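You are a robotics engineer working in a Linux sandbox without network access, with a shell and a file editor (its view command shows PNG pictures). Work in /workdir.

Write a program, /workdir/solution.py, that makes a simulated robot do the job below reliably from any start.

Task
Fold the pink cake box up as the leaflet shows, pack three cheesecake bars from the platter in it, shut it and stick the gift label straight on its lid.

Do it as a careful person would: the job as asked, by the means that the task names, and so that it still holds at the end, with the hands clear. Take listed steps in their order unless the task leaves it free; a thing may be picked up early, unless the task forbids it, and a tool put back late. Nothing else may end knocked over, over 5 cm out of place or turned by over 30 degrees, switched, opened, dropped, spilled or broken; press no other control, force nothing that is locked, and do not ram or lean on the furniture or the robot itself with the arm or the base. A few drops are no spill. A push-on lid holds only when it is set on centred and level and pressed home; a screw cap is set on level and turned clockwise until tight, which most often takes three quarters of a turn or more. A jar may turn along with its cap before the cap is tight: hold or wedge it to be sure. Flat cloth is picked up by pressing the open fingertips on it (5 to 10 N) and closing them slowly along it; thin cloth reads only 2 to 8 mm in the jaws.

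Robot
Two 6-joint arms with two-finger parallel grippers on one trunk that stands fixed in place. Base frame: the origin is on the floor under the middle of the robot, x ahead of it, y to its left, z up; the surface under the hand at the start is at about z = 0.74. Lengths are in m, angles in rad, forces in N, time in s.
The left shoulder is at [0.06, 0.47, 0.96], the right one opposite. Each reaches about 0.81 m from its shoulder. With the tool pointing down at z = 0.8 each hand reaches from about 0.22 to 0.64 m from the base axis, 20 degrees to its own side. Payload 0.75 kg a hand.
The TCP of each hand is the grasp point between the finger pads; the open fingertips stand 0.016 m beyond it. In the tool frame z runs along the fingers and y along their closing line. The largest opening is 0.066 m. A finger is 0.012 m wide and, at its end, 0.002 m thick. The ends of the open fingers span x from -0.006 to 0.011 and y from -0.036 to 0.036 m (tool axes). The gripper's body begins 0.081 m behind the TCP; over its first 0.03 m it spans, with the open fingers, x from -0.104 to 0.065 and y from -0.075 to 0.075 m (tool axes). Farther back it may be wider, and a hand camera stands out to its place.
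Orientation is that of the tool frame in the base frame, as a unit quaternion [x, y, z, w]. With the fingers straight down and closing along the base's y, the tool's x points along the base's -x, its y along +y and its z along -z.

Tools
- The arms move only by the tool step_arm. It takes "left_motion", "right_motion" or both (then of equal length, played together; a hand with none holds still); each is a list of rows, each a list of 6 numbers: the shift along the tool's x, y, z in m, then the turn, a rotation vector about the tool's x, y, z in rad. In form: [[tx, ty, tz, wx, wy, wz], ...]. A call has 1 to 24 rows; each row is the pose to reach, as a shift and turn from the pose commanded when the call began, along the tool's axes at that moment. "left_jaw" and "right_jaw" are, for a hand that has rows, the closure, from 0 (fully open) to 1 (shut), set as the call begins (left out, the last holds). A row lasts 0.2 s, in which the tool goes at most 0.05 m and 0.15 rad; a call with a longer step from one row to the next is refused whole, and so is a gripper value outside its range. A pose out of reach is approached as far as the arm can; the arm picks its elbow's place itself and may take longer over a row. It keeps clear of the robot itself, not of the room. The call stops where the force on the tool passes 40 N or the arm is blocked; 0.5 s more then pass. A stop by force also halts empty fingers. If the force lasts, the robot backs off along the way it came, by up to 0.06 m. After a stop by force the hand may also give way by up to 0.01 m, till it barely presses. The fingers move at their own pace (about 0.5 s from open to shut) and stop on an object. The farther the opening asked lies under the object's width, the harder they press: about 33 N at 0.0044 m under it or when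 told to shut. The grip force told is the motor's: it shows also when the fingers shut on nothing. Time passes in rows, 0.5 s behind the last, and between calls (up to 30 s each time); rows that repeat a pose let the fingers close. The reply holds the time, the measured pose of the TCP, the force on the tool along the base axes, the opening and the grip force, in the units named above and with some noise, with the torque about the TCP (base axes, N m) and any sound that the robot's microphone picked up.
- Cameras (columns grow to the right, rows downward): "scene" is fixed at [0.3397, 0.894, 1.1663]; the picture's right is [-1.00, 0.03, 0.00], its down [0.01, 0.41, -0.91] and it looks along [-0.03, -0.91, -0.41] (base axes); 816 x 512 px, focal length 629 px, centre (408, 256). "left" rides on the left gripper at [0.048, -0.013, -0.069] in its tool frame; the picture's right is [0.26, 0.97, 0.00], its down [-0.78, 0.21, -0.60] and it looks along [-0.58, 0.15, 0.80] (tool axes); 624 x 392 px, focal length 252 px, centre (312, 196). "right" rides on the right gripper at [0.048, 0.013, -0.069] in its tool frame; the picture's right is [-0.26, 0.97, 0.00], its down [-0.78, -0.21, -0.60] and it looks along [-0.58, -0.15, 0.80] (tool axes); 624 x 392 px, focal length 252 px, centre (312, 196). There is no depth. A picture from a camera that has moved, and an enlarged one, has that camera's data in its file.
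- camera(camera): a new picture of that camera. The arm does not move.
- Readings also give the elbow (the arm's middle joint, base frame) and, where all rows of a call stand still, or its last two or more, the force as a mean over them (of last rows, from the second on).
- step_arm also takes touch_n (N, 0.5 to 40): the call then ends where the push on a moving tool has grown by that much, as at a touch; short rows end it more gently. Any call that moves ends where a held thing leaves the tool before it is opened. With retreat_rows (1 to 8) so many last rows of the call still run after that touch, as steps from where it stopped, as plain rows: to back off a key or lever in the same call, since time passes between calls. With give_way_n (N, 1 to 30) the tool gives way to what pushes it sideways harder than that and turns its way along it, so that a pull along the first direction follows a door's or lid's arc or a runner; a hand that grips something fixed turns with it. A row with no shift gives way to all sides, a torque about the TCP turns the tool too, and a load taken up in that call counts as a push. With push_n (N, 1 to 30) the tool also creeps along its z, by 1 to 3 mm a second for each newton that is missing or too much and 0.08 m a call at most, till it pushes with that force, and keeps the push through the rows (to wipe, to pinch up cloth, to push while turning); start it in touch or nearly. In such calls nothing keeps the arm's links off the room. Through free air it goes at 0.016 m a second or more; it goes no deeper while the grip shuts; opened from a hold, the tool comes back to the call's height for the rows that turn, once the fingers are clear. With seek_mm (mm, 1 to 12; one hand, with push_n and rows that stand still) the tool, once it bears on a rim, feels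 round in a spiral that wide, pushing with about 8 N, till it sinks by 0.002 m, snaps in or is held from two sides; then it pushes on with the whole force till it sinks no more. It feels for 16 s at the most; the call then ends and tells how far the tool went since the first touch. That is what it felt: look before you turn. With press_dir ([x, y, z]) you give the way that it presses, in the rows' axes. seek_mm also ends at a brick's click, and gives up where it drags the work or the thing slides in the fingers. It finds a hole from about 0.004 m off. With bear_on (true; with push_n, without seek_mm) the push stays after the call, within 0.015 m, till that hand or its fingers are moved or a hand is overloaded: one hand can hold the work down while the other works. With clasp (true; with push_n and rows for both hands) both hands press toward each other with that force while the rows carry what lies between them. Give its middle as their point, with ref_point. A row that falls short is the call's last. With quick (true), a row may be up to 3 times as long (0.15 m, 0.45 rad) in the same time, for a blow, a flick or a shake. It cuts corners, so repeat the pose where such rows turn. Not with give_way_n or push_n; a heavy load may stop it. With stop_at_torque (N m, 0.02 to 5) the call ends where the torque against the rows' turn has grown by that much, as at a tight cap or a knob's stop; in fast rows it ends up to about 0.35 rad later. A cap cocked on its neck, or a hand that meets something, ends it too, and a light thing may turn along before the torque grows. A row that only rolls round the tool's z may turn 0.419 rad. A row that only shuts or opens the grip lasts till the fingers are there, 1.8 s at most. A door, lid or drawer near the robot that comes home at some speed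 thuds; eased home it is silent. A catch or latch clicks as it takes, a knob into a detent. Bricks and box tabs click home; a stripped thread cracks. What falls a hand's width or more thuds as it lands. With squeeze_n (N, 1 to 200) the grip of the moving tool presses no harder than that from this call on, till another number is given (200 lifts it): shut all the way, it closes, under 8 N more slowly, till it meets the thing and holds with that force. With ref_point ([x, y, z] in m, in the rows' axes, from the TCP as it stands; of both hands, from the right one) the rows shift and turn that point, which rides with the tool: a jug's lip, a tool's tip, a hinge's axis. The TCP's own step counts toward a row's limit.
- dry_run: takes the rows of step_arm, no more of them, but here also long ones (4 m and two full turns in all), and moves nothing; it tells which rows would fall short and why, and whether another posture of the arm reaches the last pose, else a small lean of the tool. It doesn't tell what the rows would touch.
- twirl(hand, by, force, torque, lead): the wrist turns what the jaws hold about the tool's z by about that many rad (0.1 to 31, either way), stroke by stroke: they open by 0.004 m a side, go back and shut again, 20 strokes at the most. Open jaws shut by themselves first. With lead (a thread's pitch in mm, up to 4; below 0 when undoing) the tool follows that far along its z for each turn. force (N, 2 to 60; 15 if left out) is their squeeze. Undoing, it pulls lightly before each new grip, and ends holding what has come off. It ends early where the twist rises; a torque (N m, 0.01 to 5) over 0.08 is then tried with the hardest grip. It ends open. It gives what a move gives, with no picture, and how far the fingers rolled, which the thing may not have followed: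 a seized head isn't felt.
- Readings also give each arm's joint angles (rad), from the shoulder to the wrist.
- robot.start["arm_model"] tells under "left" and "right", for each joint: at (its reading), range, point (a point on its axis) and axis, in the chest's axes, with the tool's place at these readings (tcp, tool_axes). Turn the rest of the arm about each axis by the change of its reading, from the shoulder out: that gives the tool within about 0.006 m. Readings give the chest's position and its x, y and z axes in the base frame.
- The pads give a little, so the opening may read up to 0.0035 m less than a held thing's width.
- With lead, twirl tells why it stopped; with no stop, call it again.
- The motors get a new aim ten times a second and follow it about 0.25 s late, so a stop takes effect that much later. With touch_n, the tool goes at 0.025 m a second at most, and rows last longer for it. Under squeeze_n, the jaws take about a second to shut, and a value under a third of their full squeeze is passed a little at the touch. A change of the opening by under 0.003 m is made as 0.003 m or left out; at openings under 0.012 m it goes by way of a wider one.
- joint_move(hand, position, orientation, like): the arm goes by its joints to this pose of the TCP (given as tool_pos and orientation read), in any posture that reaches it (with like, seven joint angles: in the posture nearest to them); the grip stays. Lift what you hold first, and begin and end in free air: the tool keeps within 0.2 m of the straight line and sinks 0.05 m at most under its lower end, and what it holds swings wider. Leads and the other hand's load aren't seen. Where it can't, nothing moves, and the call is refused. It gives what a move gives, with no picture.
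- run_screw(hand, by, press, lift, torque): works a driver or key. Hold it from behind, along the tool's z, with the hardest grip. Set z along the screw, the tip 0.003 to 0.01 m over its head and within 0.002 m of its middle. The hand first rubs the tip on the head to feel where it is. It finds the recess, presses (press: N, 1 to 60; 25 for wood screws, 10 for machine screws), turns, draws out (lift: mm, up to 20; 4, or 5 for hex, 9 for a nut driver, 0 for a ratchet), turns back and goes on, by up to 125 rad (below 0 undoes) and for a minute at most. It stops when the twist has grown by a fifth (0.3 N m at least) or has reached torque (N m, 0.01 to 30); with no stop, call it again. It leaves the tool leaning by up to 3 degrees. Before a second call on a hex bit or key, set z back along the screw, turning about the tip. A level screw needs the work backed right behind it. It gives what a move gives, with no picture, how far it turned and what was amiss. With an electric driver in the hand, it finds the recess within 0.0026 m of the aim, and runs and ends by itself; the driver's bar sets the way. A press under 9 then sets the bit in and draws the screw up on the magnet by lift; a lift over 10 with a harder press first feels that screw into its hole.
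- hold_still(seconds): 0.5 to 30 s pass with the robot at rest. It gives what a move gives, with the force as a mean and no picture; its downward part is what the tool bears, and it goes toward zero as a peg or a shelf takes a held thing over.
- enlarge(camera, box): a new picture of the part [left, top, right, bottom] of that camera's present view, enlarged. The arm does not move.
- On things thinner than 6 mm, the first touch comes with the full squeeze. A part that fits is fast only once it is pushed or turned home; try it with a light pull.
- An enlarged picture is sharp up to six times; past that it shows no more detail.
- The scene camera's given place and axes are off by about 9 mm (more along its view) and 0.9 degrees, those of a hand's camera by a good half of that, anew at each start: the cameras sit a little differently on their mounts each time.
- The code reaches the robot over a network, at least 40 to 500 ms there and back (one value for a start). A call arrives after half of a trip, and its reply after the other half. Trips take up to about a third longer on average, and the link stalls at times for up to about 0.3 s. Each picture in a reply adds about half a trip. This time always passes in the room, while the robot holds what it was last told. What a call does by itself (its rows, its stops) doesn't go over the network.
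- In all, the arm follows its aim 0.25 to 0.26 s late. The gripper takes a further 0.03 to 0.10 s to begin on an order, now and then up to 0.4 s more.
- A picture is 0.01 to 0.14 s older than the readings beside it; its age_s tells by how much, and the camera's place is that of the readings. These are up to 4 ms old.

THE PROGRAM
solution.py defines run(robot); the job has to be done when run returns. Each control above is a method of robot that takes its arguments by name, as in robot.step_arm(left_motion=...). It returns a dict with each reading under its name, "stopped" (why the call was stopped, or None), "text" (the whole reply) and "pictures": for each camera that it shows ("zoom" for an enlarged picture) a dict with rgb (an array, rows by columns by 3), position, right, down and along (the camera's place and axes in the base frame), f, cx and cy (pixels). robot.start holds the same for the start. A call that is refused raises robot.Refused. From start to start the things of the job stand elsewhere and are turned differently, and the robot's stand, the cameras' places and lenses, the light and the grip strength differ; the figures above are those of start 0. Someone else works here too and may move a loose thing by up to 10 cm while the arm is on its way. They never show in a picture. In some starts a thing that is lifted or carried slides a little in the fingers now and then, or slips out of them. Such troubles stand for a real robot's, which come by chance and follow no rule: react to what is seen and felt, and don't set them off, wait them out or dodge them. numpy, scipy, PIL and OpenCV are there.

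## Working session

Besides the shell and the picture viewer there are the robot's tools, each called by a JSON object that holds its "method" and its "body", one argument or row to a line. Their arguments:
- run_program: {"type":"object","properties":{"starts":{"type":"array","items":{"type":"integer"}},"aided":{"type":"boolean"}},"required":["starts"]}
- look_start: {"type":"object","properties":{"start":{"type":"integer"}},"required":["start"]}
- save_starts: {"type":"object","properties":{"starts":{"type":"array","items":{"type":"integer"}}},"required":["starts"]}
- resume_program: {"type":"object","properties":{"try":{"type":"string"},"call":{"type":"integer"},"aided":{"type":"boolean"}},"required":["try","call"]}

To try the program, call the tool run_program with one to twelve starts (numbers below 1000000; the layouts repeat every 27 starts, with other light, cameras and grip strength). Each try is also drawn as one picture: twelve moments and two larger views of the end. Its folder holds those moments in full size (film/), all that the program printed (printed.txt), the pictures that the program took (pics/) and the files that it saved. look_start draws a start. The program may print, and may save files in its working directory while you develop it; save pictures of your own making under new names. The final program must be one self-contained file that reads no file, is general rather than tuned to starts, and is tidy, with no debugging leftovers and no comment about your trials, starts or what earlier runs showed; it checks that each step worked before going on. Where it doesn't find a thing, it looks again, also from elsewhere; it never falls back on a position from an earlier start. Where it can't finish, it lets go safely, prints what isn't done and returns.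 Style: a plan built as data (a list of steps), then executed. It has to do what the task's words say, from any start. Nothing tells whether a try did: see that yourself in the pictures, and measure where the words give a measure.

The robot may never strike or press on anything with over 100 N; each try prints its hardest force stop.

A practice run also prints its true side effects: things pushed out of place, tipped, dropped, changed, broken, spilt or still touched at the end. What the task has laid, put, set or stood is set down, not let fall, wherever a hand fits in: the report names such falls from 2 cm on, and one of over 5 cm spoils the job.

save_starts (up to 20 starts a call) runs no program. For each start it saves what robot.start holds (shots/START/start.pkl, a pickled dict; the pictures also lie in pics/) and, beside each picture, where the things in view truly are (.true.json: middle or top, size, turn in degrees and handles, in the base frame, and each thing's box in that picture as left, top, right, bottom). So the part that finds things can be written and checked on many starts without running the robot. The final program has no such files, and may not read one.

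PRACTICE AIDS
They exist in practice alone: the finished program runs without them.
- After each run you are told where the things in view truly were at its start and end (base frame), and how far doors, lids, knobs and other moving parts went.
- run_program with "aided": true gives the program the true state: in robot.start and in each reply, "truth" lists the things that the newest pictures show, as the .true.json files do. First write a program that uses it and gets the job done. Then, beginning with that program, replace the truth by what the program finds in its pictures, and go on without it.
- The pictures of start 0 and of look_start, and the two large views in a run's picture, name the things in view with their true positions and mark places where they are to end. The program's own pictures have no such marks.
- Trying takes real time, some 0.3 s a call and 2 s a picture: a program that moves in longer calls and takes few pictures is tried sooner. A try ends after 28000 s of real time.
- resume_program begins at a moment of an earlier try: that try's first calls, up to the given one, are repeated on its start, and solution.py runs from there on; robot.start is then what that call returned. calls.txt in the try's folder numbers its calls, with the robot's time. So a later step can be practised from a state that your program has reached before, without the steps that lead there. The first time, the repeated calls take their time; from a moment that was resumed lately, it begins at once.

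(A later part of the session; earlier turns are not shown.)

```bash
cd /workdir && for r in 063 066 067 069; do cat runs/${r}_start5/printed.txt | cut -c1-150 | sed 's/\.[0-9]\{3,\}//g; s/  */ /g'; done | grep -v "^resume\|TEXT"
```

```text
 fingers [-95. 27.9] [-72.2 28.6] push 0.0 -84 -26 28 F -2 1 3 88.9 72.6 89.5 81.5 89.3 None 22.8
 fingers [-93.4 27.9] [-85.2 28.1] push 0.0 -89 -26 28 F 1 -4 1 89.9 69.7 110.4 82.1 89.5 None 8.3
 fingers [-93.8 27.9] [-85.1 28.1] push 0.0 -89 -26 28 F 1 -4 1 89.9 69.6 110.4 82.2 89.5 None 8.7
 fingers [-93.4 27.7] [-84.7 27.9] push 0.0 -89 -25 28 F -4 4 19 90.0 70.8 109.3 82.4 89.6 None 8.7
 fingers [-93.6 19.8] [-84.6 20. ] push 0.0 -89 -24 20 F -4 5 18 90.1 73.9 106.3 82.7 89.6 None 9.0
 fingers [-93.6 13.2] [-84.4 13.5] push 0.0 -89 -23 13 F -4 4 19 89.9 76.0 104.2 82.9 89.5 None 9.2
 fingers [-108.3 10.8] [-78.5 11.7] push 0.0 -93 -24 11 F 2 -2 -1 89.7 76.2 102.9 83.0 89.5 None 29.8
== call 404 t=664 next 21:press_top | BW=83 FW=83 LFE=90 LIW=103 LOW=90 LWT=76 RBE=82 RFE=77 | ([0, 0.0, 0], -83.0, 0)
 -93 -23 91 F -1 0 -2 89.7 76.2 102.9 83.0 89.5 None 29.8
 -86 -7 70 F -1 1 1 89.7 76.2 102.9 83.0 89.5 89.5 0.0
heard: click, click -86 -7 68 F -3 2 14 90.0 80.3 99.0 83.1 90.1 90.1 0.0
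heard: click, click -85 -7 68 F 0 1 23 89.8 88.1 92.3 88.0 89.5 None 0.0
 -85 -7 111 F 0 1 -2 89.5 88.0 91.4 88.0 89.5 None 0.0
== call 427 t=687 next 22:lift_side | BW=88 FW=88 LFE=90 LIW=91 LOW=90 LWT=88 RBE=82 RFE=77 | ([0, 0.0, 0], -83.0, 0)
 hold [-47.5 -21.9 5.1] [-0 1 22]
 165 -6 44 F 3 4 0 1.0 7.5 80.4 88.1 76.6 82.1 1.8
 98 -6 112 F -2 -4 -1 86.6 -2.8 7.8 87.5 89.1 None 1.9
 144 -7 99 F 3 2 -2 45.8 -1.3 21.7 87.7 None None 55.6
== call 450 t=727 next 23:crease_top | BW=88 FW=88 LBE=90 LFE=90 LIW=91 LOW=90 LWT=88 RIW=22 ROW=46 | ([0, -0, 0], -83.0, 0)
 136 -8 49 F -1 -1 2 45.6 -1.3 21.7 87.8 83.9 84.3 55.6
 117 -9 61 F 0 -1 -4 69.1 3.1 9.3 87.8 87.2 87.3 2.1
 151 -9 32 F -1 0 3 27.2 76.4 21.4 87.9 79.4 82.3 2.9
 119 -8 119 F 0 0 -1 42.7 42.4 21.8 87.2 82.8 None 30.3
== call 464 t=746 next 24:roll | BW=88 FW=87 LFE=90 LIW=91 LOW=90 LWT=88 RFE=83 RIW=22 ROW=43 RWT=42 | ([0, -0, 0], -83.0, 0)
 fingers [69.6 77.9] [123.4 42.6] push 2.0 96 -22 60 F -2 -2 1 72.3 53.7 42.0 87.6 87.5 87.7 64.3
 fingers [54.6 79.6] [108.5 44.5] push 2.0 82 -22 62 F -2 -3 1 74.4 53.2 42.0 87.6 87.8 87.9 64.3
 fingers [67.5 74.2] [108.7 45.3] push 2.0 88 -23 60 F 2 0 -1 74.1 54.5 44.8 87.7 87.8 87.9 50.3
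 fingers [55. 76.5] [96.3 47.4] push 2.0 76 -22 62 F -2 -3 0 90.0 46.0 35.9 87.7 89.6 89.6 50.5
 fingers [51.2 68.6] [96.3 46.3] push 2.0 74 -21 57 F -2 -2 3 90.2 52.7 40.5 87.8 89.8 89.8 50.3
 fingers [48.7 59.8] [96.4 43.8] push 2.0 73 -21 52 F -1 -2 1 90.3 58.0 46.1 87.8 89.8 89.8 50.4
 fingers [46.7 48.9] [96.4 39.7] push 2.0 72 -21 44 F -1 -3 2 90.4 64.2 52.4 87.8 90.0 90.0 50.5
 fingers [55.2 40. ] [95.8 38.8] push 2.0 75 -22 39 F -1 -5 5 90.4 69.4 62.6 87.8 90.0 90.0 40.6
 fingers [66.3 39.1] [96.6 38.1] push 3.3 81 -22 39 F -1 -4 -2 89.6 74.6 69.7 87.9 89.5 89.5 30.3
 fingers [73.6 37.9] [95.8 37.1] push 3.3 85 -22 37 F 0 -1 1 90.4 79.2 76.7 87.9 90.0 90.0 22.2
== call 500 t=779 next 25:seat | BW=88 FW=88 LFE=90 LIW=92 LOW=90 LWT=88 RBE=90 RFE=90 RIW=77 ROW=90 RWT=79 | ([0, -0, 0], -83.0, 0)
 fingers [75.2 27.4] [96.9 26.7] push 0.0 heard: click, click 86 -22 27 F -1 -2 3 88.9 88.5 74.8 87.9 89.4 89.4 21.7
 fingers [87.8 26.6] [96.1 26.4] push 0.0 heard: click, click 92 -22 26 F 0 1 4 89.9 72.5 107.7 87.3 89.5 89.5 8.3
 fingers [87.7 26.6] [96.2 26.4] push 0.0 heard: click, click 92 -22 26 F 0 1 5 89.9 72.5 107.7 87.3 89.5 89.5 8.5
 fingers [87.3 26.5] [96. 26.3] push 0.0 heard: click, click 92 -22 26 F -4 -6 18 90.1 72.9 107.2 87.3 89.7 89.7 8.7
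 fingers [87.1 19.5] [96. 19.3] push 0.0 heard: click, clickheard: click, click 92 -20 19 F -4 -5 17 90.0 80.4 100.0 89.0 89.6 89.6 8.9
 fingers [87.4 12.9] [96.6 12.7] push 0.0 heard: click, clickheard: click, click 92 -19 13 F -3 -6 17 90.0 80.4 99.9 89.0 89.6 89.6 9.2
 fingers [77.4 11.9] [107.2 10.9] push 0.0 heard: click, clickheard: click, click 92 -20 11 F 1 2 -2 89.6 79.8 99.5 89.1 89.5 89.5 29.8
== call 517 t=795 next 26:press_top | BW=89 FW=89 LFE=90 LIW=92 LOW=90 LWT=87 RBE=90 RFE=90 RIW=100 ROW=90 RWT=80 | ([0, -0, 0], -83.0, 0)
 93 -21 90 F 0 0 -1 89.6 79.8 99.5 89.2 89.5 89.5 29.8
 84 -6 72 F 1 -1 1 89.6 79.8 99.5 89.4 89.5 89.5 0.0
heard: click, clickheard: click, click 84 -7 68 F -1 -1 14 90.4 80.0 99.3 89.4 89.9 90.0 0.0
heard: click, clickheard: click, click 85 -6 67 F 1 1 21 89.6 89.4 90.9 89.4 89.5 89.5 0.0
 83 -6 109 F 1 -1 -2 89.6 88.5 90.8 89.4 89.5 89.5 0.0
== call 540 t=818 next 27:end | BW=89 FW=89 LFE=90 LIW=92 LOW=90 LWT=87 RBE=90 RFE=90 RIW=91 ROW=90 RWT=88 | ([0, -0, 0], -83.0, 0)
DRIFTED left [0 0 0]
 bars [(array([-58.7, 6.2, 15. ]), 83.0, 0), (array([-5.1, -0.4, 15. ]), 88.0, 0)]
 clamp 0 [-1 2 15]
 64 58 207 F 0 -3 1 w 1.9 0.9 -1.4 None 0.1 | 360 -4 742 -83 0
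 63 28 168 F -5 -4 10 w 2.5 -0.4 113.0 None 0.1 | 361 -3 744 -82 3
 148 -6 194 F 2 1 -1 w 29.8 1.1 None None 0.1 | 361 -3 742 -82 0
== call 657 t=998 next 33:turn_wing | BW=90 FW=90 LFE=90 LIW=93 LOW=90 LWT=87 RIW=91 ROW=90 RWT=88 | ([0, -0, 0], -82.0, 0)
 117 59 127 F 0 -2 -1 w 1.9 None None None 2.1 | 361 -3 742 -82 0
 79 25 127 F -1 0 0 w 1.8 -0.6 59.7 None 95.4 | 361 -3 742 -82 0
 173 19 154 F -2 0 1 w 29.8 -0.6 None 0.1 47.8 | 361 -3 742 -82 0
== call 671 t=1019 next 34:squeeze_wing | BW=89 FW=90 LFE=90 LIW=93 LOW=90 LWT=87 RLW=48 ROW=90 RWT=88 | ([0, -0, 0], -82.0, 0)
 66 39 126 F -2 -1 1 w 43.9 None 59.5 None 47.7 | 362 -3 742 -81 0
 56 40 127 F -2 0 1 w 43.8 1.6 59.5 None 47.7 | 362 -3 742 -81 0
 53 42 126 F -1 -3 1 w 35.8 None 59.5 None 47.7 | 362 -3 742 -81 0
 49 45 127 F -2 -1 1 w 29.0 1.7 59.4 None 37.6 | 362 -3 742 -82 0
 47 48 126 F -2 -1 2 w 22.1 1.1 59.4 None 31.4 | 362 -3 742 -82 0
 147 39 125 F 3 2 -2 w 40.0 None None None 36.6 | 361 -3 742 -82 0
== call 688 t=1036 next 35:turn_wing | FW=90 LFE=90 LIW=93 LOW=90 LWT=86 RBE=90 RIW=91 RLW=37 ROW=90 RWT=88 | ([0, -0, 0], -82.0, 0)
 clamp 0 [-0 -0 10]
 -118 58 126 F -3 2 3 w 1.9 None None -0.6 36.7 | 360 -4 741 -83 0
 -75 23 128 F 1 -3 0 w 1.9 1.0 53.4 93.3 None | 361 -5 741 -84 0
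 -175 22 156 F -1 0 -2 w 29.8 0.6 None 46.6 36.7 | 361 -5 742 -83 0
== call 727 t=1092 next 36:squeeze_wing | BW=89 FW=90 LFE=90 LLW=47 LWT=86 RBE=90 RIW=92 RLW=37 ROW=90 RWT=88 | ([0, -0, 0], -83.0, 0)
 -73 46 124 F -1 5 2 w 43.9 0.1 None 46.6 None | 365 -9 742 -86 0
 -66 53 125 F -2 7 1 w 43.9 0.1 None 46.6 None | 369 -12 742 -89 0
 -63 55 123 F 0 8 1 w 36.3 3.1 None 46.6 None | 370 -14 742 -90 0
 -51 48 125 F 0 3 1 w 29.5 6.5 53.4 41.0 None | 368 -13 742 -87 0
 -48 50 125 F 0 2 0 w 22.3 5.8 53.4 32.8 None | 367 -12 742 -87 0
 -148 38 125 F 2 -1 -1 w 40.4 None None 35.9 36.8 | 364 -10 741 -84 0
== call 744 t=1109 next 37:end | BW=91 FW=90 LIW=93 LLW=36 LOW=90 LWT=86 RBE=90 RIW=92 RLW=37 ROW=90 RWT=88 | ([0, -0.01, 0], -84.0, 0)
 119 60 126 F -2 -1 0 w 1.8 None None None 2.1 | 361 -3 742 -82 0
 75 23 125 F -2 -1 0 w 1.9 -0.1 59.7 None 102.4 | 362 -4 742 -84 0
 174 19 152 F -1 0 0 w 29.8 -0.5 None 0.1 52.0 | 364 -3 742 -82 0
== call 670 t=1019 next 34:squeeze_wing | BW=89 FW=90 LFE=90 LIW=93 LOW=90 LWT=87 RLW=52 ROW=90 RWT=88 | ([0, -0, 0], -82.0, 0)
 82 46 126 F -2 -5 1 w 29.8 0.0 None None 92.3 | 365 -1 742 -81 0
 65 47 125 F -2 -2 2 w 29.7 -5.0 None None 121.7 | 369 3 741 -78 0
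 49 45 125 F -2 -3 0 w 29.7 -4.6 None None 145.8 | 369 3 741 -78 0
 47 44 124 F -1 -2 0 w 24.8 -3.5 None None 145.0 | 369 3 741 -78 0
 46 44 125 F -3 -2 1 w 19.6 -3.2 59.6 None 144.2 | 369 3 741 -78 0
 146 37 125 F 2 1 -1 w 40.4 None None None 84.4 | 368 2 742 -79 0
== call 693 t=1042 next 35:turn_wing | FW=89 LFE=90 LIW=93 LOW=90 LWT=87 RBE=90 RIW=91 RLW=84 ROW=90 RWT=88 | ([0, 0, 0], -79.0, 0)
 clamp 0 [2 2 8 ]
 -123 64 127 F 2 2 1 w 3.4 None None 1.7 82.1 | 360 -1 742 -80 0
 -79 28 132 F 0 0 6 w 2.1 -0.7 59.2 98.4 None | 361 -1 741 -78 0
 -177 20 153 F -2 0 -1 w 30.1 -2.8 None 49.8 78.9 | 362 -1 741 -79 0
== call 732 t=1100 next 36:squeeze_wing | BW=87 FW=89 LFE=90 LLW=50 LWT=86 L=-3 RBE=90 RIW=91 RLW=79 ROW=90 RWT=88 | ([0, -0, 0], -79.0, 0
 -81 45 125 F -3 4 1 w 30.1 -5.5 None 92.9 None | 367 -5 741 -83 0
 -64 45 122 F -2 2 1 w 30.0 -6.5 None 126.3 None | 369 -6 741 -85 0
 -52 46 122 F -2 2 2 w 30.1 -6.8 59.1 145.2 None | 369 -7 741 -85 0
 -47 43 124 F -2 3 2 w 25.0 -6.8 59.1 143.0 None | 369 -7 741 -85 0
 -45 44 124 F -1 1 1 w 19.9 -6.8 59.1 142.6 None | 369 -7 741 -85 0
 -146 37 125 F 2 -1 -1 w 39.8 None None 82.8 82.7 | 369 -7 741 -85 0
== call 754 t=1121 next 37:end | BW=87 FW=89 LBE=90 LLW=83 LOW=90 LWT=86 RBE=90 RIW=91 RLW=83 ROW=90 RWT=88 | ([0, -0, 0], -85.0, 0)
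 hold [-89.4 -22. 67.7] [-0 1 15]
 34 50 213 F 2 2 1 w 38.9 -1.3 59.0 82.8 81.8 | 373 -7 741 -82 0
 34 42 159 F 2 0 5 w 39.0 3.8 120.6 82.8 81.8 | 373 -7 741 -82 0
 33 22 151 F 2 1 3 w 39.1 9.0 117.1 82.8 81.8 | 373 -7 741 -82 0
 33 12 145 F 3 0 5 w 39.8 15.9 115.7 82.8 81.8 | 373 -7 741 -82 0
 33 -1 136 F 2 0 6 w 39.8 27.9 113.0 85.0 83.9 | 373 -7 741 -82 0
 32 -15 120 F 0 0 4 w 39.4 40.8 113.9 87.7 87.8 | 373 -7 741 -82 0
 32 -23 106 F 0 0 4 w 39.8 51.5 114.4 88.2 88.2 | 373 -7 741 -82 0
 32 -28 95 F -1 -1 4 w 39.8 59.5 114.4 88.4 88.4 | 373 -7 741 -82 0
 31 -32 84 F -2 -1 5 w 39.9 67.0 113.2 88.5 88.5 | 373 -7 741 -82 0
 31 -33 76 F -2 -1 5 w 39.3 72.0 113.9 88.6 88.6 | 373 -7 741 -82 0
 A [ 31 -17 89]
 32 -40 91 F -2 -1 0 w 38.9 74.1 101.5 88.7 88.7 | 373 -8 741 -82 0
 32 -42 75 F 0 0 3 w 59.7 82.2 96.5 88.9 88.9 | 373 -8 741 -82 0
 34 -44 67 F 2 2 3 w 60.0 90.1 89.6 89.0 89.0 | 373 -8 741 -82 0
 31 -43 126 F 0 0 -1 w 59.8 90.2 89.4 89.0 89.0 | 373 -8 741 -82 0
 30 -43 128 F 1 1 -1 w 59.8 90.2 89.4 89.0 89.0 | 373 -8 741 -82 0
== call 812 t=1199 next 38:end | FW=89 LIW=93 LLW=89 LOW=90 LWT=86 L=90 RFE=90 RIW=91 RLW=89 ROW=90 RWT=88 TF=89 | ([0, -0, 0], -82.0, 0)
```

```bash
cd /workdir; ls; wc -l src/*.py; cat mk.sh; cat src/a_kin.py src/b_arm.py
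```

```text
chk.py
ck
dev
lay.py
mk.sh
mont.py
pics
runs
shots
solution.py
src
start0
  127 src/a_kin.py
  185 src/b_arm.py
  101 src/c_model.py
  199 src/d_sight.py
   60 src/dev.py
   92 src/e_things.py
  423 src/exp.py
 1187 total
cd /workdir && cat src/a_kin.py src/b_arm.py src/exp.py src/dev.py > solution.py && python3 -c "import solution"
import re

import cv2
import numpy as np
from scipy.optimize import least_squares
from scipy.spatial.transform import Rotation

MM = 0.001
UP = np.array([0.0, 0.0, 1.0])
inv = np.linalg.inv
norm = np.linalg.norm


def unit(v):
    return np.asarray(v, float) / norm(v)


def turn(vector):
    """Rotation matrix of a rotation vector."""
    return cv2.Rodrigues(np.asarray(vector, float))[0]


def turn_of(R):
    """Rotation vector of a rotation matrix."""
    return Rotation.from_matrix(R).as_rotvec()


def pose(p=(0, 0, 0), R=np.eye(3)):
    T = np.eye(4)
    T[:3, :3], T[:3, 3] = R, p
    return T


def apply(T, points):
    return np.asarray(points, float) @ T[:3, :3].T + T[:3, 3]


def about(point, axis, degrees):
    """The motion that turns about a line."""
    R = turn(np.asarray(axis, float) * np.radians(degrees))
    return pose(np.asarray(point, float) - R @ point, R)


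def blend(A, B, t):
    R = A[:3, :3] @ turn(t * turn_of(A[:3, :3].T @ B[:3, :3]))
    return pose(A[:3, 3] + t * (B[:3, 3] - A[:3, 3]), R)


def axes(z, x):
    """Right-handed axes with this z and an x as near as can be to the given one."""
    z = unit(z)
    x = unit(np.asarray(x, float) - z * np.dot(x, z))
    return np.column_stack([x, np.cross(z, x), z])


def cosd(a):
    return np.cos(np.radians(a))


def sind(a):
    return np.sin(np.radians(a))


def wrap(degrees, period=360):
    return (degrees + period / 2) % period - period / 2


JOINTS = [0, 1, 3, 4, 5, 6]


class Chain:
    """Kinematics of one arm."""

    def __init__(self, model, chest):
        self.at = np.array(model['at'])[JOINTS]
        self.range = np.array(model['range'])[JOINTS]
        self.points = apply(chest, np.array(model['point'])[JOINTS])
        self.axes = np.array([unit(chest[:3, :3] @ model['axis'][j]) for j in JOINTS])
        R = Rotation.from_matrix(np.array(model['tool_axes']).T).as_matrix()
        self.tool = chest @ pose(model['tcp'], R)

    def forward(self, q):
        """Tool pose and Jacobian."""
        T, points, lines = np.eye(4), [], []
        for p, a, angle in zip(self.points, self.axes, q - self.at):
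            points.append(apply(T, p))
            lines.append(T[:3, :3] @ a)
            R = turn(a * angle)
            T = T @ pose(p - R @ p, R)
        T = T @ self.tool
        lines = np.array(lines)
        return T, np.vstack([np.cross(lines, T[:3, 3] - points).T, lines.T])

    def fk(self, q):
        return self.forward(q)[0]

    def ik(self, goal, q, free=False):
        """Joint angles near q for a pose, and by how much they miss it."""
        for _ in range(40):
            T, J = self.forward(q)
            miss = np.r_[goal[:3, 3] - T[:3, 3], turn_of(goal[:3, :3] @ T[:3, :3].T)]
            if np.abs(miss).max() < 1e-5:
                break
            step = np.linalg.solve(J.T @ J + 1e-5 * np.eye(6), J.T @ miss)
            q = q + step * min(1, 0.4 / np.abs(step).max())
            q = q if free else np.clip(q, *self.range.T)
        return q, norm(miss[:3]) + 0.1 * norm(miss[3:])

    def place(self, point, q):
        """The same wrist angles, with the first three joints set to bring the tool to a point."""
        for _ in range(12):
            T, J = self.forward(q)
            A = J[:3, :3]
            q = q + np.r_[np.linalg.solve(A.T @ A + 1e-3 * np.eye(3), A.T @ (point - T[:3, 3])), 0, 0, 0]
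        return np.clip(q, *self.range.T)

    def posture(self, goal, flipped=False):
        """Joint angles for a pose with the elbow up and the wrist bent down, or else turned over."""
        out = goal[:3, 3] - 0.2 * goal[:3, 2] - self.points[1]
        q = np.array([np.arctan2(out[1], out[0]) * self.axes[0, 2], 0.4, 1.2, 0, 1.4, 0])
        T, J = self.forward(q)
        level = turn(np.cross(goal[:3, 2], T[:3, 2])) @ goal[:3, 0]
        q[5] = np.arctan2(level @ T[:3, 1], level @ T[:3, 0]) * (J[3:, 5] @ T[:3, 2])
        q = self.ik(goal, q, free=True)[0]
        if flipped:
            q[3:] = q[3] + np.pi, -q[4], q[5] + np.pi
        return self.ik(goal, np.clip(wrap(q, 2 * np.pi), *self.range.T))


TIP = np.array([0.004, 0.0, 0.016])                  # middle of the fingertips, tool frame
STIFFNESS = np.array([80, 250, 220, 70, 103, 12.0])  # of the joints, N m / rad
DEAD_BAND = np.radians([0.3, 0.62, 0.4, 0.12, 0.1, 0.3])
SAG = np.radians([0, 1.8, 1.5, 0, 0, 0])             # per metre of lever


class Trouble(Exception):
    """A step did not go as it should."""


class Arm:
    """One arm. `offset` corrects its joint readings, `push` is a force that it is to exert."""

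    def __init__(self, name, start):
        self.name = name
        chest = pose(start['chest position'], np.array(start['chest axes']).T)
        self.chain = Chain(start['arm_model'][name], chest)
        self.offset, self.bias, self.heading = np.zeros(6), np.zeros(6), np.zeros(6)
        self.synced = False
        self.read(start)
        self.rest()

    def read(self, reply):
        get = lambda key: np.array(reply[f'{self.name}_{key}'])
        self.raw = pose(get('tool_pos'), Rotation.from_quat(get('orientation')).as_matrix())
        self.q = get('joint angles')[JOINTS]
        J, lever = self.levers(self.q)
        torques = J.T @ np.r_[get('ft_force'), get('ft_torque')]
        trust = 1 / (STIFFNESS * DEAD_BAND + 0.1)
        self.force = np.linalg.lstsq(lever.T * trust[:, None], torques * trust, rcond=None)[0]
        self.width = float(get('gripper_width'))

    def levers(self, q):
        """Jacobians of the tool and of the fingertips."""
        T, J = self.chain.forward(q)
        return J, J[:3] + np.cross(J[3:].T, T[:3, :3] @ TIP).T

    def rest(self):
        """Take the place where the arm stands as its command."""
        self.command, self.goal, self.q_goal = self.raw, self.pose, self.q
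        self.push = self.pushed = np.zeros(3)

    @property
    def pose(self):
        return self.chain.fk(self.q + self.offset) @ inv(self.chain.fk(self.q)) @ self.raw

    @property
    def tip(self):
        return apply(self.pose, TIP)

    def lead(self, path):
        """Commands that lead the soft joints along a path of true poses."""
        q, heading, commands = self.q_goal, self.heading, []
        for T, push in zip(path, np.linspace(self.pushed, self.push, len(path) + 1)[1:]):
            true, miss = self.chain.ik(T, q + self.offset)
            if miss > 0.004:
                raise Trouble(f'the {self.name} arm cannot reach {T[:3, 3].round(3)}')
            heading = np.clip(heading + (true - self.offset - q) / np.radians(0.15), -1, 1)
            q = true - self.offset
            J, lever = self.levers(q)
            ahead = heading * DEAD_BAND + SAG * J[2] + lever.T @ push / STIFFNESS
            commands.append(self.chain.fk(q + ahead + self.bias))
        return commands, q, heading


def subdivide(paths, step, angle):
    """Cut paths of equal length into common short rows; their first poses are left out."""
    rows = {arm: [] for arm in paths}
    for legs in zip(*(zip(path, path[1:]) for path in paths.values())):
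        size = max(max(norm(B[:3, 3] - A[:3, 3]) / step, norm(turn_of(A[:3, :3].T @ B[:3, :3])) / angle)
                   for A, B in legs)
        count = max(1, int(np.ceil(size - 1e-6)))
        for arm, (A, B) in zip(paths, legs):
            rows[arm] += [blend(A, B, (i + 1) / count) for i in range(count)]
    return rows


class Robot:
    """Both arms, moved in true poses."""

    def __init__(self, api):
        self.api = api
        self.left, self.right = Arm('left', api.start), Arm('right', api.start)
        self.arms = (self.left, self.right)
        self.heard = ''

    def note(self, reply):
        for arm in self.arms:
            arm.read(reply)
        self.heard += ' '.join(line for line in reply['text'].split('\n') if line.startswith('heard'))
        return reply

    def sync(self, arm, q=None):
        """Make the robot's commanded pose known, where the arm stands or at these joint angles."""
        T, q = (arm.raw, arm.q) if q is None else (arm.chain.fk(q), q)
        self.note(self.api.joint_move(hand=arm.name, position=T[:3, 3].tolist(), like=np.insert(q, 2, 0).tolist(),
                                      orientation=Rotation.from_matrix(T[:3, :3]).as_quat().tolist()))
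        arm.rest()
        arm.command, arm.synced = T, True

    def wait(self, seconds):
        self.note(self.api.hold_still(seconds=seconds))

    def play(self, rows, jaws, options):
        """Send one call of rows; tell how many of them were played and what stopped them."""
        call = dict(options)
        for arm in rows:
            steps = [inv(arm.command) @ T for T in rows[arm]]
            call[arm.name + '_motion'] = [np.r_[T[:3, 3], turn_of(T[:3, :3])].tolist() for T in steps]
            if arm in jaws:
                call[arm.name + '_jaw'] = float(np.clip(1 - jaws[arm] / 66, 0, 1))
        reply = self.note(self.api.step_arm(**call))
        stop = reply['stopped'] or ('out of reach' if 'out of reach' in reply['text'] else None)
        for arm in rows:
            arm.command = arm.raw if stop else rows[arm][-1]
        if reply['stopped']:  # a stop also takes back the command of the idle arm
            for arm in self.arms:
                arm.synced = False
                if arm not in rows:
                    back, arm.command = arm.command, arm.raw
                    self.play(subdivide({arm: [arm.raw, back]}, 0.048, 0.145), {}, {})
        return stop

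    def move(self, paths, jaws={}, step=0.03, learn=False, **options):
        """Play paths of equal length together, in rows of at most `step` metres."""
        paths = subdivide({arm: [arm.goal, *path] for arm, path in paths.items()}, step, 0.13)
        plans = {arm: arm.lead(path) for arm, path in paths.items()}
        rest, slips = {arm: plans[arm][0] for arm in paths}, 0
        while any(rest.values()):
            rows = subdivide({arm: [arm.command, *rest[arm]] for arm in paths}, 0.048, 0.145)
            stop = self.play({arm: rows[arm][:24] for arm in rows}, jaws, options)
            done = 24
            if stop and 'left the tool' in stop and slips < 4:
                done, slips = int(re.search(r'row (\d+)', stop).group(1)) - 1, slips + 1
            elif stop:
                for arm in rows:
                    arm.rest()
                raise Trouble(f'a move fell short: {stop}')
            rest = {arm: rows[arm][done:] for arm in rows}
        for arm, (_, q, heading) in plans.items():
            arm.goal, arm.q_goal, arm.heading, arm.pushed = paths[arm][-1], q, heading, arm.push
            if learn:
                arm.bias += 0.7 * np.clip(q - arm.q, -0.02, 0.02)

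    def go(self, arm, *path, jaw=None, push=None, **options):
        """Move one arm; `jaw` is the opening in mm, `push` the force to build up on the way."""
        if push is not None:
            arm.push = push * np.ones(3)
        self.move({arm: list(path)}, {} if jaw is None else {arm: jaw}, **options)

    def settle(self, arm, *path, **options):
        """Move through free air and take up what the arm falls short by."""
        self.go(arm, *path, learn=True, **options)
        for _ in range(2):
            if norm(arm.tip - apply(arm.goal, TIP)) > 1.5 * MM:
                self.go(arm, arm.goal, learn=True)

    def insist(self, arm, *path, along, most=8, within=1.0, **options):
        """Move against a spring, and push as hard as it takes to get there in one direction."""
        self.go(arm, *path, **options)
        for _ in range(3):
            short = (apply(arm.goal, TIP) - arm.tip) @ along
            if abs(short) < within * MM:
                break
            give = ((along @ arm.levers(arm.q)[1]) ** 2 / STIFFNESS).sum()
            force = arm.push @ along
            self.go(arm, arm.goal, push=arm.push + along * (np.clip(force + 0.8 * short / give, -most, most) - force))

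    def swing(self, arm, goal, flipped=False, jaw=None):
        """Go straight to a pose, turning the wrist the way that its ranges allow."""
        q, miss = arm.chain.posture(goal, flipped)
        if miss > 0.004:
            raise Trouble(f'the {arm.name} arm cannot reach {goal[:3, 3].round(3)}')
        if not arm.synced:
            self.sync(arm)
        here = arm.q_goal + arm.offset
        path = [arm.chain.place((1 - t) * arm.goal[:3, 3] + t * goal[:3, 3], here + t * (q - here))
                for t in np.linspace(0, 1, 3 + int(np.abs(q - here).max() / 0.5))[1:-1]]
        if here[4] * q[4] < 0:
            for stage in path + [q]:
                self.sync(arm, stage - arm.offset)
            path = []
        self.go(arm, *map(arm.chain.fk, path), goal, jaw=jaw)
```

```bash
cd /workdir; cat src/c_model.py src/d_sight.py
```

```text
TABLE = 0.74  # height of the table top
CARD = 2.8    # thickness of the card; the box is measured in mm, x to its right and y toward its lid


def both_sides(points):
    return points + [(-x, y) for x, y in points[::-1]]


def blank():
    """Each panel's parent, a point on its crease, the way that it lies from there, and its outline."""
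    panels = {
        'base': (None, (0, 0), (0, 1), both_sides([(93.2, -56.5), (93.2, 56.5)])),
        'front': ('base', (0, -56.5), (0, -1), both_sides([(4, -109), (9, -113), (11, -119.5), (90, -119.5), (90, -56.5)])),
        'back': ('base', (0, 56.5), (0, 1), both_sides([(90, 56.5), (90, 119.5)])),
        'lid': ('back', (0, 119.5), (0, 1), both_sides([(81.8, 119.5), (81.8, 229.1)])),
        'tuck': ('lid', (0, 229.1), (0, 1), both_sides([(77.5, 229.1), (77.5, 266), (75.5, 275), (69, 283), (59, 285.5)])),
    }
    ear = [(90, 59.5), (138, 59.5), (141.5, 63), (141.5, 103), (116, 116), (90, 118)]
    wing = [(81.8, 123), (92, 124), (104, 130.5), (113, 138), (121, 147), (135.5, 169), (135.5, 204), (81.8, 223.5)]
    for side, s in (('left', -1), ('right', 1)):
        for name, parent, crease, outline in (
                ('front ear', 'front', 90, [(x, -y) for x, y in ear]),
                ('back ear', 'back', 90, ear),
                ('wing', 'lid', 81.8, wing),
                ('outer', 'base', 93.2, [(93.2, -57.5), (156.3, -57.5), (156.3, 57.5), (93.2, 57.5)]),
                ('top', f'{side} outer', 156.3, [(156.3, -54), (163.2, -54), (163.2, 54), (156.3, 54)]),
                ('inner', f'{side} top', 163.2, [(163.2, -54), (224, -51), (224, 51), (163.2, 54)])):
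            panels[f'{side} {name}'] = (parent, (s * crease, 0), (s, 0), [(s * x, y) for x, y in outline])
    return panels


def outline_points(outline, spacing):
    """Points round an outline with their directions; the corners get none."""
    points, ways = [], []
    for a, b in zip(np.array(outline, float), np.roll(outline, -1, axis=0)):
        count = max(1, round(norm(b - a) / spacing))
        points += [a + (b - a) * i / count for i in range(count)]
        ways += [(b - a) / max(norm(b - a), 1e-9) * (i > 0) for i in range(count)]
    return np.c_[points, np.full(len(points), CARD / 2)] * MM, np.c_[ways, np.zeros(len(ways))]


PANELS = blank()
CREASES = list(PANELS)[1:]
OUTLINES = {name: outline_points(panel[3], 6) for name, panel in PANELS.items()}
OWNER = np.repeat(np.arange(len(PANELS)), [len(points) for points, _ in OUTLINES.values()])


def carries(crease, name):
    return name is not None and (name == crease or carries(crease, PANELS[name][0]))


CARRIES = np.array([[carries(crease, name) for crease in CREASES] for name in PANELS])


class Box:
    """Where the box stands and how far each crease is folded, in degrees."""

    def __init__(self, x, y, yaw, angles={}):
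        self.place = np.array([x, y, yaw], float)
        self.angles = {name: angles.get(name, 0.0) for name in CREASES}
        self.frame = pose([x, y, TABLE], turn(UP * np.radians(yaw)))

    def changed(self, step):
        """The box with a step added to its place and angles."""
        turns = np.r_[step[3:], np.zeros(len(CREASES))]
        return Box(*self.place + step[:3], {name: self.angles[name] + t for name, t in zip(CREASES, turns)})

    def folded(self, angles):
        return Box(*self.place, {**self.angles, **angles})

    def frames(self):
        """What takes each panel from the flat blank to its place."""
        frames = {None: self.frame}
        for name, (parent, point, way, _) in PANELS.items():
            frames[name] = frames[parent] @ about(np.array([*point, CARD / 2]) * MM, (way[1], -way[0], 0),
                                                  self.angles.get(name, 0))
        return frames

    def edges(self):
        """Points on the edges of all panels, with the directions of the edges and the panels' normals."""
        frames = self.frames()
        parts = [(apply(frames[name], points), ways @ frames[name][:3, :3].T, np.tile(frames[name][:3, 2], (len(ways), 1)))
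                 for name, (points, ways) in OUTLINES.items()]
        return [np.vstack(part) for part in zip(*parts)]

    def twists(self):
        """How the box moves with a metre in x and y, a degree of yaw and a degree of each crease."""
        frames = self.frames()
        lines = [twist(self.frame[:3, 3], UP)]
        for name in CREASES:
            _, point, way, _ = PANELS[name]
            T = frames[name]
            lines.append(twist(apply(T, np.array([*point, CARD / 2]) * MM), T[:3, :3] @ (way[1], -way[0], 0)))
        return np.vstack([np.eye(6)[3:5], lines])


def twist(point, axis):
    """A turn of one degree about a line, as rotation vector and velocity at the origin."""
    return np.radians(np.r_[axis, np.cross(point, axis)])


def disc(size):
    return cv2.getStructuringElement(cv2.MORPH_ELLIPSE, (size, size))


def opened(mask, size):
    return cv2.morphologyEx(mask.astype(np.uint8), cv2.MORPH_OPEN, disc(size))


def sample(image, pixels):
    """Interpolated values of an image at pixels in an array of rows and columns; nought outside it."""
    return cv2.remap(image.astype(np.float32, copy=False), pixels.astype(np.float32), None, cv2.INTER_LINEAR)


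class Camera:
    """A camera with the error of its mount (m, degrees) and the colour that the table has in it."""

    def __init__(self, name, arm=None):
        self.name, self.arm = name, arm
        self.mount, self.white = np.zeros(6), None

    def spread(self):
        """How far the mount and the joint readings may be off."""
        return np.r_[np.array([5, 5, 8]) * MM, [0.7] * 3, [1.8] * 6 * bool(self.arm)]

    def errors(self):
        return np.r_[self.mount, np.degrees(self.arm.offset) if self.arm else []]

    def correct(self, step):
        self.mount = self.mount + step[:6]
        if self.arm:
            self.arm.offset = self.arm.offset + np.radians(step[6:])


class View:
    """One picture, with its pixels sorted by colour."""

    def __init__(self, camera, picture, q=None):
        self.camera, self.q = camera, q
        self.told = pose(picture['position'], Rotation.from_matrix(
            np.array([picture['right'], picture['down'], picture['along']]).T).as_matrix())
        self.f, self.centre = picture['f'], np.array([picture['cx'], picture['cy']]) - 0.5
        self.update()
        rgb = cv2.GaussianBlur(picture['rgb'].astype(np.float32), (0, 0), 0.7) + 2
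        self.shape = rgb.shape[:2]
        if camera.white is None:
            grey = rgb[(np.abs(np.log(rgb / rgb[..., 1:2])).max(2) < 0.14) & (rgb[..., 1] > 90)]
            camera.white = np.median(grey[grey[:, 1] >= np.median(grey[:, 1])], axis=0)
        self.rgb = rgb / camera.white
        r, g, b = self.rgb.transpose(2, 0, 1)
        redness, blueness = np.log(r / g), np.log(b / g)
        self.blush, self.light, self.whiteness = r - g, r, np.minimum(g, b)
        self.dark = cv2.dilate(opened((r < 0.4) & (redness < 0.36), 5), disc(5))
        self.pink = opened((redness > 0.17) & (redness < 0.85) & (blueness > -0.02) & (r > 0.2), 3) & (1 - self.dark)
        self.red = opened(redness > 0.85, 2)
        self.clear = (1 - self.dark) & (1 - self.pink)
        self.evidence = cv2.resize(self.pink.astype(np.float32) - self.clear, None, fx=0.25, fy=0.25, interpolation=cv2.INTER_AREA)

    def update(self):
        """Work out the camera's true pose."""
        camera = self.camera
        self.pose = self.told @ pose(camera.mount[:3], turn(np.radians(camera.mount[3:])))
        if camera.arm:
            chain = camera.arm.chain
            self.pose = chain.fk(self.q + camera.arm.offset) @ inv(chain.fk(self.q)) @ self.pose
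        self.eye = self.pose[:3, 3]

    def twists(self):
        """How the camera moves with each of its errors."""
        lines = [np.r_[0, 0, 0, axis] for axis in self.pose[:3, :3].T] + [twist(self.eye, axis) for axis in self.pose[:3, :3].T]
        if self.camera.arm:
            T, J = self.camera.arm.chain.forward(self.q + self.camera.arm.offset)
            lines += [np.radians(np.r_[j[3:], j[:3] + np.cross(T[:3, 3], j[3:])]) for j in J.T]
        return np.array(lines)

    def project(self, points):
        local = (points - self.eye) @ self.pose[:3, :3]
        return self.centre + self.f * local[..., :2] / np.maximum(local[..., 2:], 0.01)

    def ground(self, pixels, height):
        """Where pixels lie if they are at this height."""
        rays = np.c_[(np.asarray(pixels) - self.centre) / self.f, np.ones(len(pixels))] @ self.pose[:3, :3].T
        return self.eye + rays * (height - self.eye[2]) / np.minimum(rays[:, 2:], -1e-3)

    def facing(self, edges):
        """The edge points, taken to the side of the card that the camera sees."""
        points, _, normals = edges
        return points + normals * CARD / 2 * MM * np.sign(((self.eye - points) * normals).sum(1, keepdims=True))

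    def silhouette(self, points, scale=1):
        mask = np.zeros((self.shape[0] // scale, self.shape[1] // scale), np.uint8)
        pixels = np.clip((self.project(points) + 0.5) / scale - 0.5, -2000, 2000)
        for panel in np.split(np.round(pixels * 8).astype(np.int32), np.flatnonzero(np.diff(OWNER)) + 1):
            cv2.fillPoly(mask, [panel], 1, shift=3)
        return mask

    def overlap(self, points):
        """The pink that a box's silhouette covers, less the background that it covers."""
        return float((self.silhouette(points, 4) * self.evidence).sum())

    def borders(self, edges, reach):
        """Seek the pink's border across the silhouette. Gives the edge points that have one, their pixels on
        it and its outward normals, and how many points were sought."""
        points = self.facing(edges)
        mask, pixels = self.silhouette(points), self.project(points)
        normals = (self.project(points + edges[1] * MM) - pixels)[:, ::-1] * (1, -1)
        normals /= norm(normals, axis=1, keepdims=True) + 1e-9
        across = lambda image, t: sample(image, pixels[:, None] + normals[:, None] * np.array(t)[:, None])
        covered = across(mask, [-3, -2, 2, 3])
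        normals *= np.sign(covered @ (1, 1, -1, -1))[:, None]
        in_sight = across(1 - self.dark, [-4, 0, 4]).min(1) > 0.9
        sought = in_sight & (np.abs(covered @ (1, 1, -1, -1)) > 1.5)
        t = np.arange(-reach, reach + 0.1, 0.5)
        fall = across(self.blush, t - 1) - across(self.blush, t + 1)
        fits = (across(self.pink, t - 3) > 0.5) & (across(self.clear, t + 3) > 0.5) & (fall > 0.04)
        worth = fall * fits * np.exp(-(t / reach) ** 2)
        best = worth.argmax(1)[:, None]
        weight = np.maximum(fall - 0.6 * np.take_along_axis(fall, best, 1), 0) * (np.abs(t - t[best]) <= 2)
        shift = (weight @ t) / (weight.sum(1) + 1e-9)
        found = np.flatnonzero(sought & (worth.max(1) > 0))
        return found, (pixels + normals * shift[:, None])[found], normals[found], int(sought.sum())

    def misfit(self, edges, found, pixels, normals):
        """How far the borders lie outside the edges (pixels), and how that shrinks with a twist of the edges."""
        points = self.facing(edges)[found]
        local = (points - self.eye) @ self.pose[:3, :3]
        slope = np.c_[normals, -(normals * local[:, :2]).sum(1) / local[:, 2]] * self.f / local[:, 2:] @ self.pose[:3, :3].T
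        return ((pixels - self.project(points)) * normals).sum(1), np.c_[np.cross(points, slope), slope]


def climb(box, views, steps):
    """Shift and turn a box for as long as it covers more pink; gives the score too."""
    local = apply(inv(box.frame), box.edges()[0])
    score = lambda trial: sum(view.overlap(apply(trial.frame, local)) for view in views)
    best = score(box)
    for step in steps:
        moves = np.vstack([np.eye(3), -np.eye(3)]) * (step * MM, step * MM, step / 2.5)
        for _ in range(12):
            before = best
            for move in moves:
                trial = box.changed(move)
                value = score(trial)
                if value > best:
                    box, best = trial, value
            if best == before:
                break
    return best, box


def fit(box, views, spread, reaches, cameras=(), first=None):
    """Fit a box to the pink's borders, within the spread of its place and angles. The given cameras are
    corrected along with it; `first` has a box for each view to seek the first borders from.
    Gives the box, the spread that is left and the share of its silhouette that lies on a border."""
    size = len(spread)
    starts = dict(zip(cameras, np.cumsum([size] + [len(camera.spread()) for camera in cameras])))
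    spread, moved = np.concatenate([spread] + [camera.spread() for camera in cameras]), np.zeros(size)
    for reach in reaches:
        borders = [view.borders(guess.edges(), reach) for view, guess in zip(views, first or [box] * len(views))]
        for scale in (30, 10, 4, 2) if first else (reach / 2, reach / 4):
            H = np.diag(spread ** -2.0)
            pull = -H @ np.concatenate([moved] + [camera.errors() for camera in cameras])
            edges, twists, hits = box.edges(), box.twists(), 0
            for view, (found, pixels, normals, _) in zip(views, borders):
                miss, slopes = view.misfit(edges, found, pixels, normals)
                J = np.zeros((len(found), len(spread)))
                J[:, :size] = (slopes @ twists.T * np.c_[np.ones((len(found), 3)), CARRIES[OWNER[found]]])[:, :size]
                if view.camera in starts:
                    J[:, starts[view.camera]:][:, :len(view.camera.spread())] = -slopes @ view.twists().T
                weight = 0.5 / (1 + (miss / scale) ** 2)
                H, pull, hits = H + J.T * weight @ J, pull + J.T @ (weight * miss), hits + (np.abs(miss) < 2).sum()
            step = np.linalg.solve(H, pull)
            box, moved = box.changed(step[:size]), moved + step[:size]
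            for camera, start in starts.items():
                camera.correct(step[start:start + len(camera.spread())])
            for view in views if cameras else ():
                view.update()
        first = None
    return box, np.sqrt(np.diag(inv(H)))[:size], hits / max(1, sum(border[3] for border in borders))


def find_blank(views):
    """The flat blank, wherever it lies and however it is turned."""
    xy = np.mgrid[0.1:0.62:0.01, -0.35:0.45:0.01].transpose(1, 2, 0)
    spots = np.dstack([xy, np.full(xy.shape[:2], TABLE)])
    votes = sum(sample(view.pink, view.project(spots)) - sample(view.clear, view.project(spots)) for view in views)
    if (votes > 0).sum() < 100:
        raise Trouble('the blank is not in sight')
    x, y = np.median(xy[votes > 0], axis=0)
    seeds = [Box(x + 0.05 * sind(yaw), y - 0.05 * cosd(yaw), yaw) for yaw in range(-180, 180, 30)]
    return max((climb(seed, views, (24, 10)) for seed in seeds), key=lambda result: result[0])[1]


def calibrate(views):
    """Find the blank and, from its outline in all views, the errors of the cameras and of the joint readings."""
    box = find_blank(views[::3])
    first = [fit(climb(box, [view], (10, 4))[1], [view], [0.02, 0.02, 5], (10, 6))[0] for view in views]
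    cameras = list(dict.fromkeys(view.camera for view in views))
    return fit(box, views, [0.1, 0.1, 20], (8, 8, 5, 3, 3), cameras, first)
```

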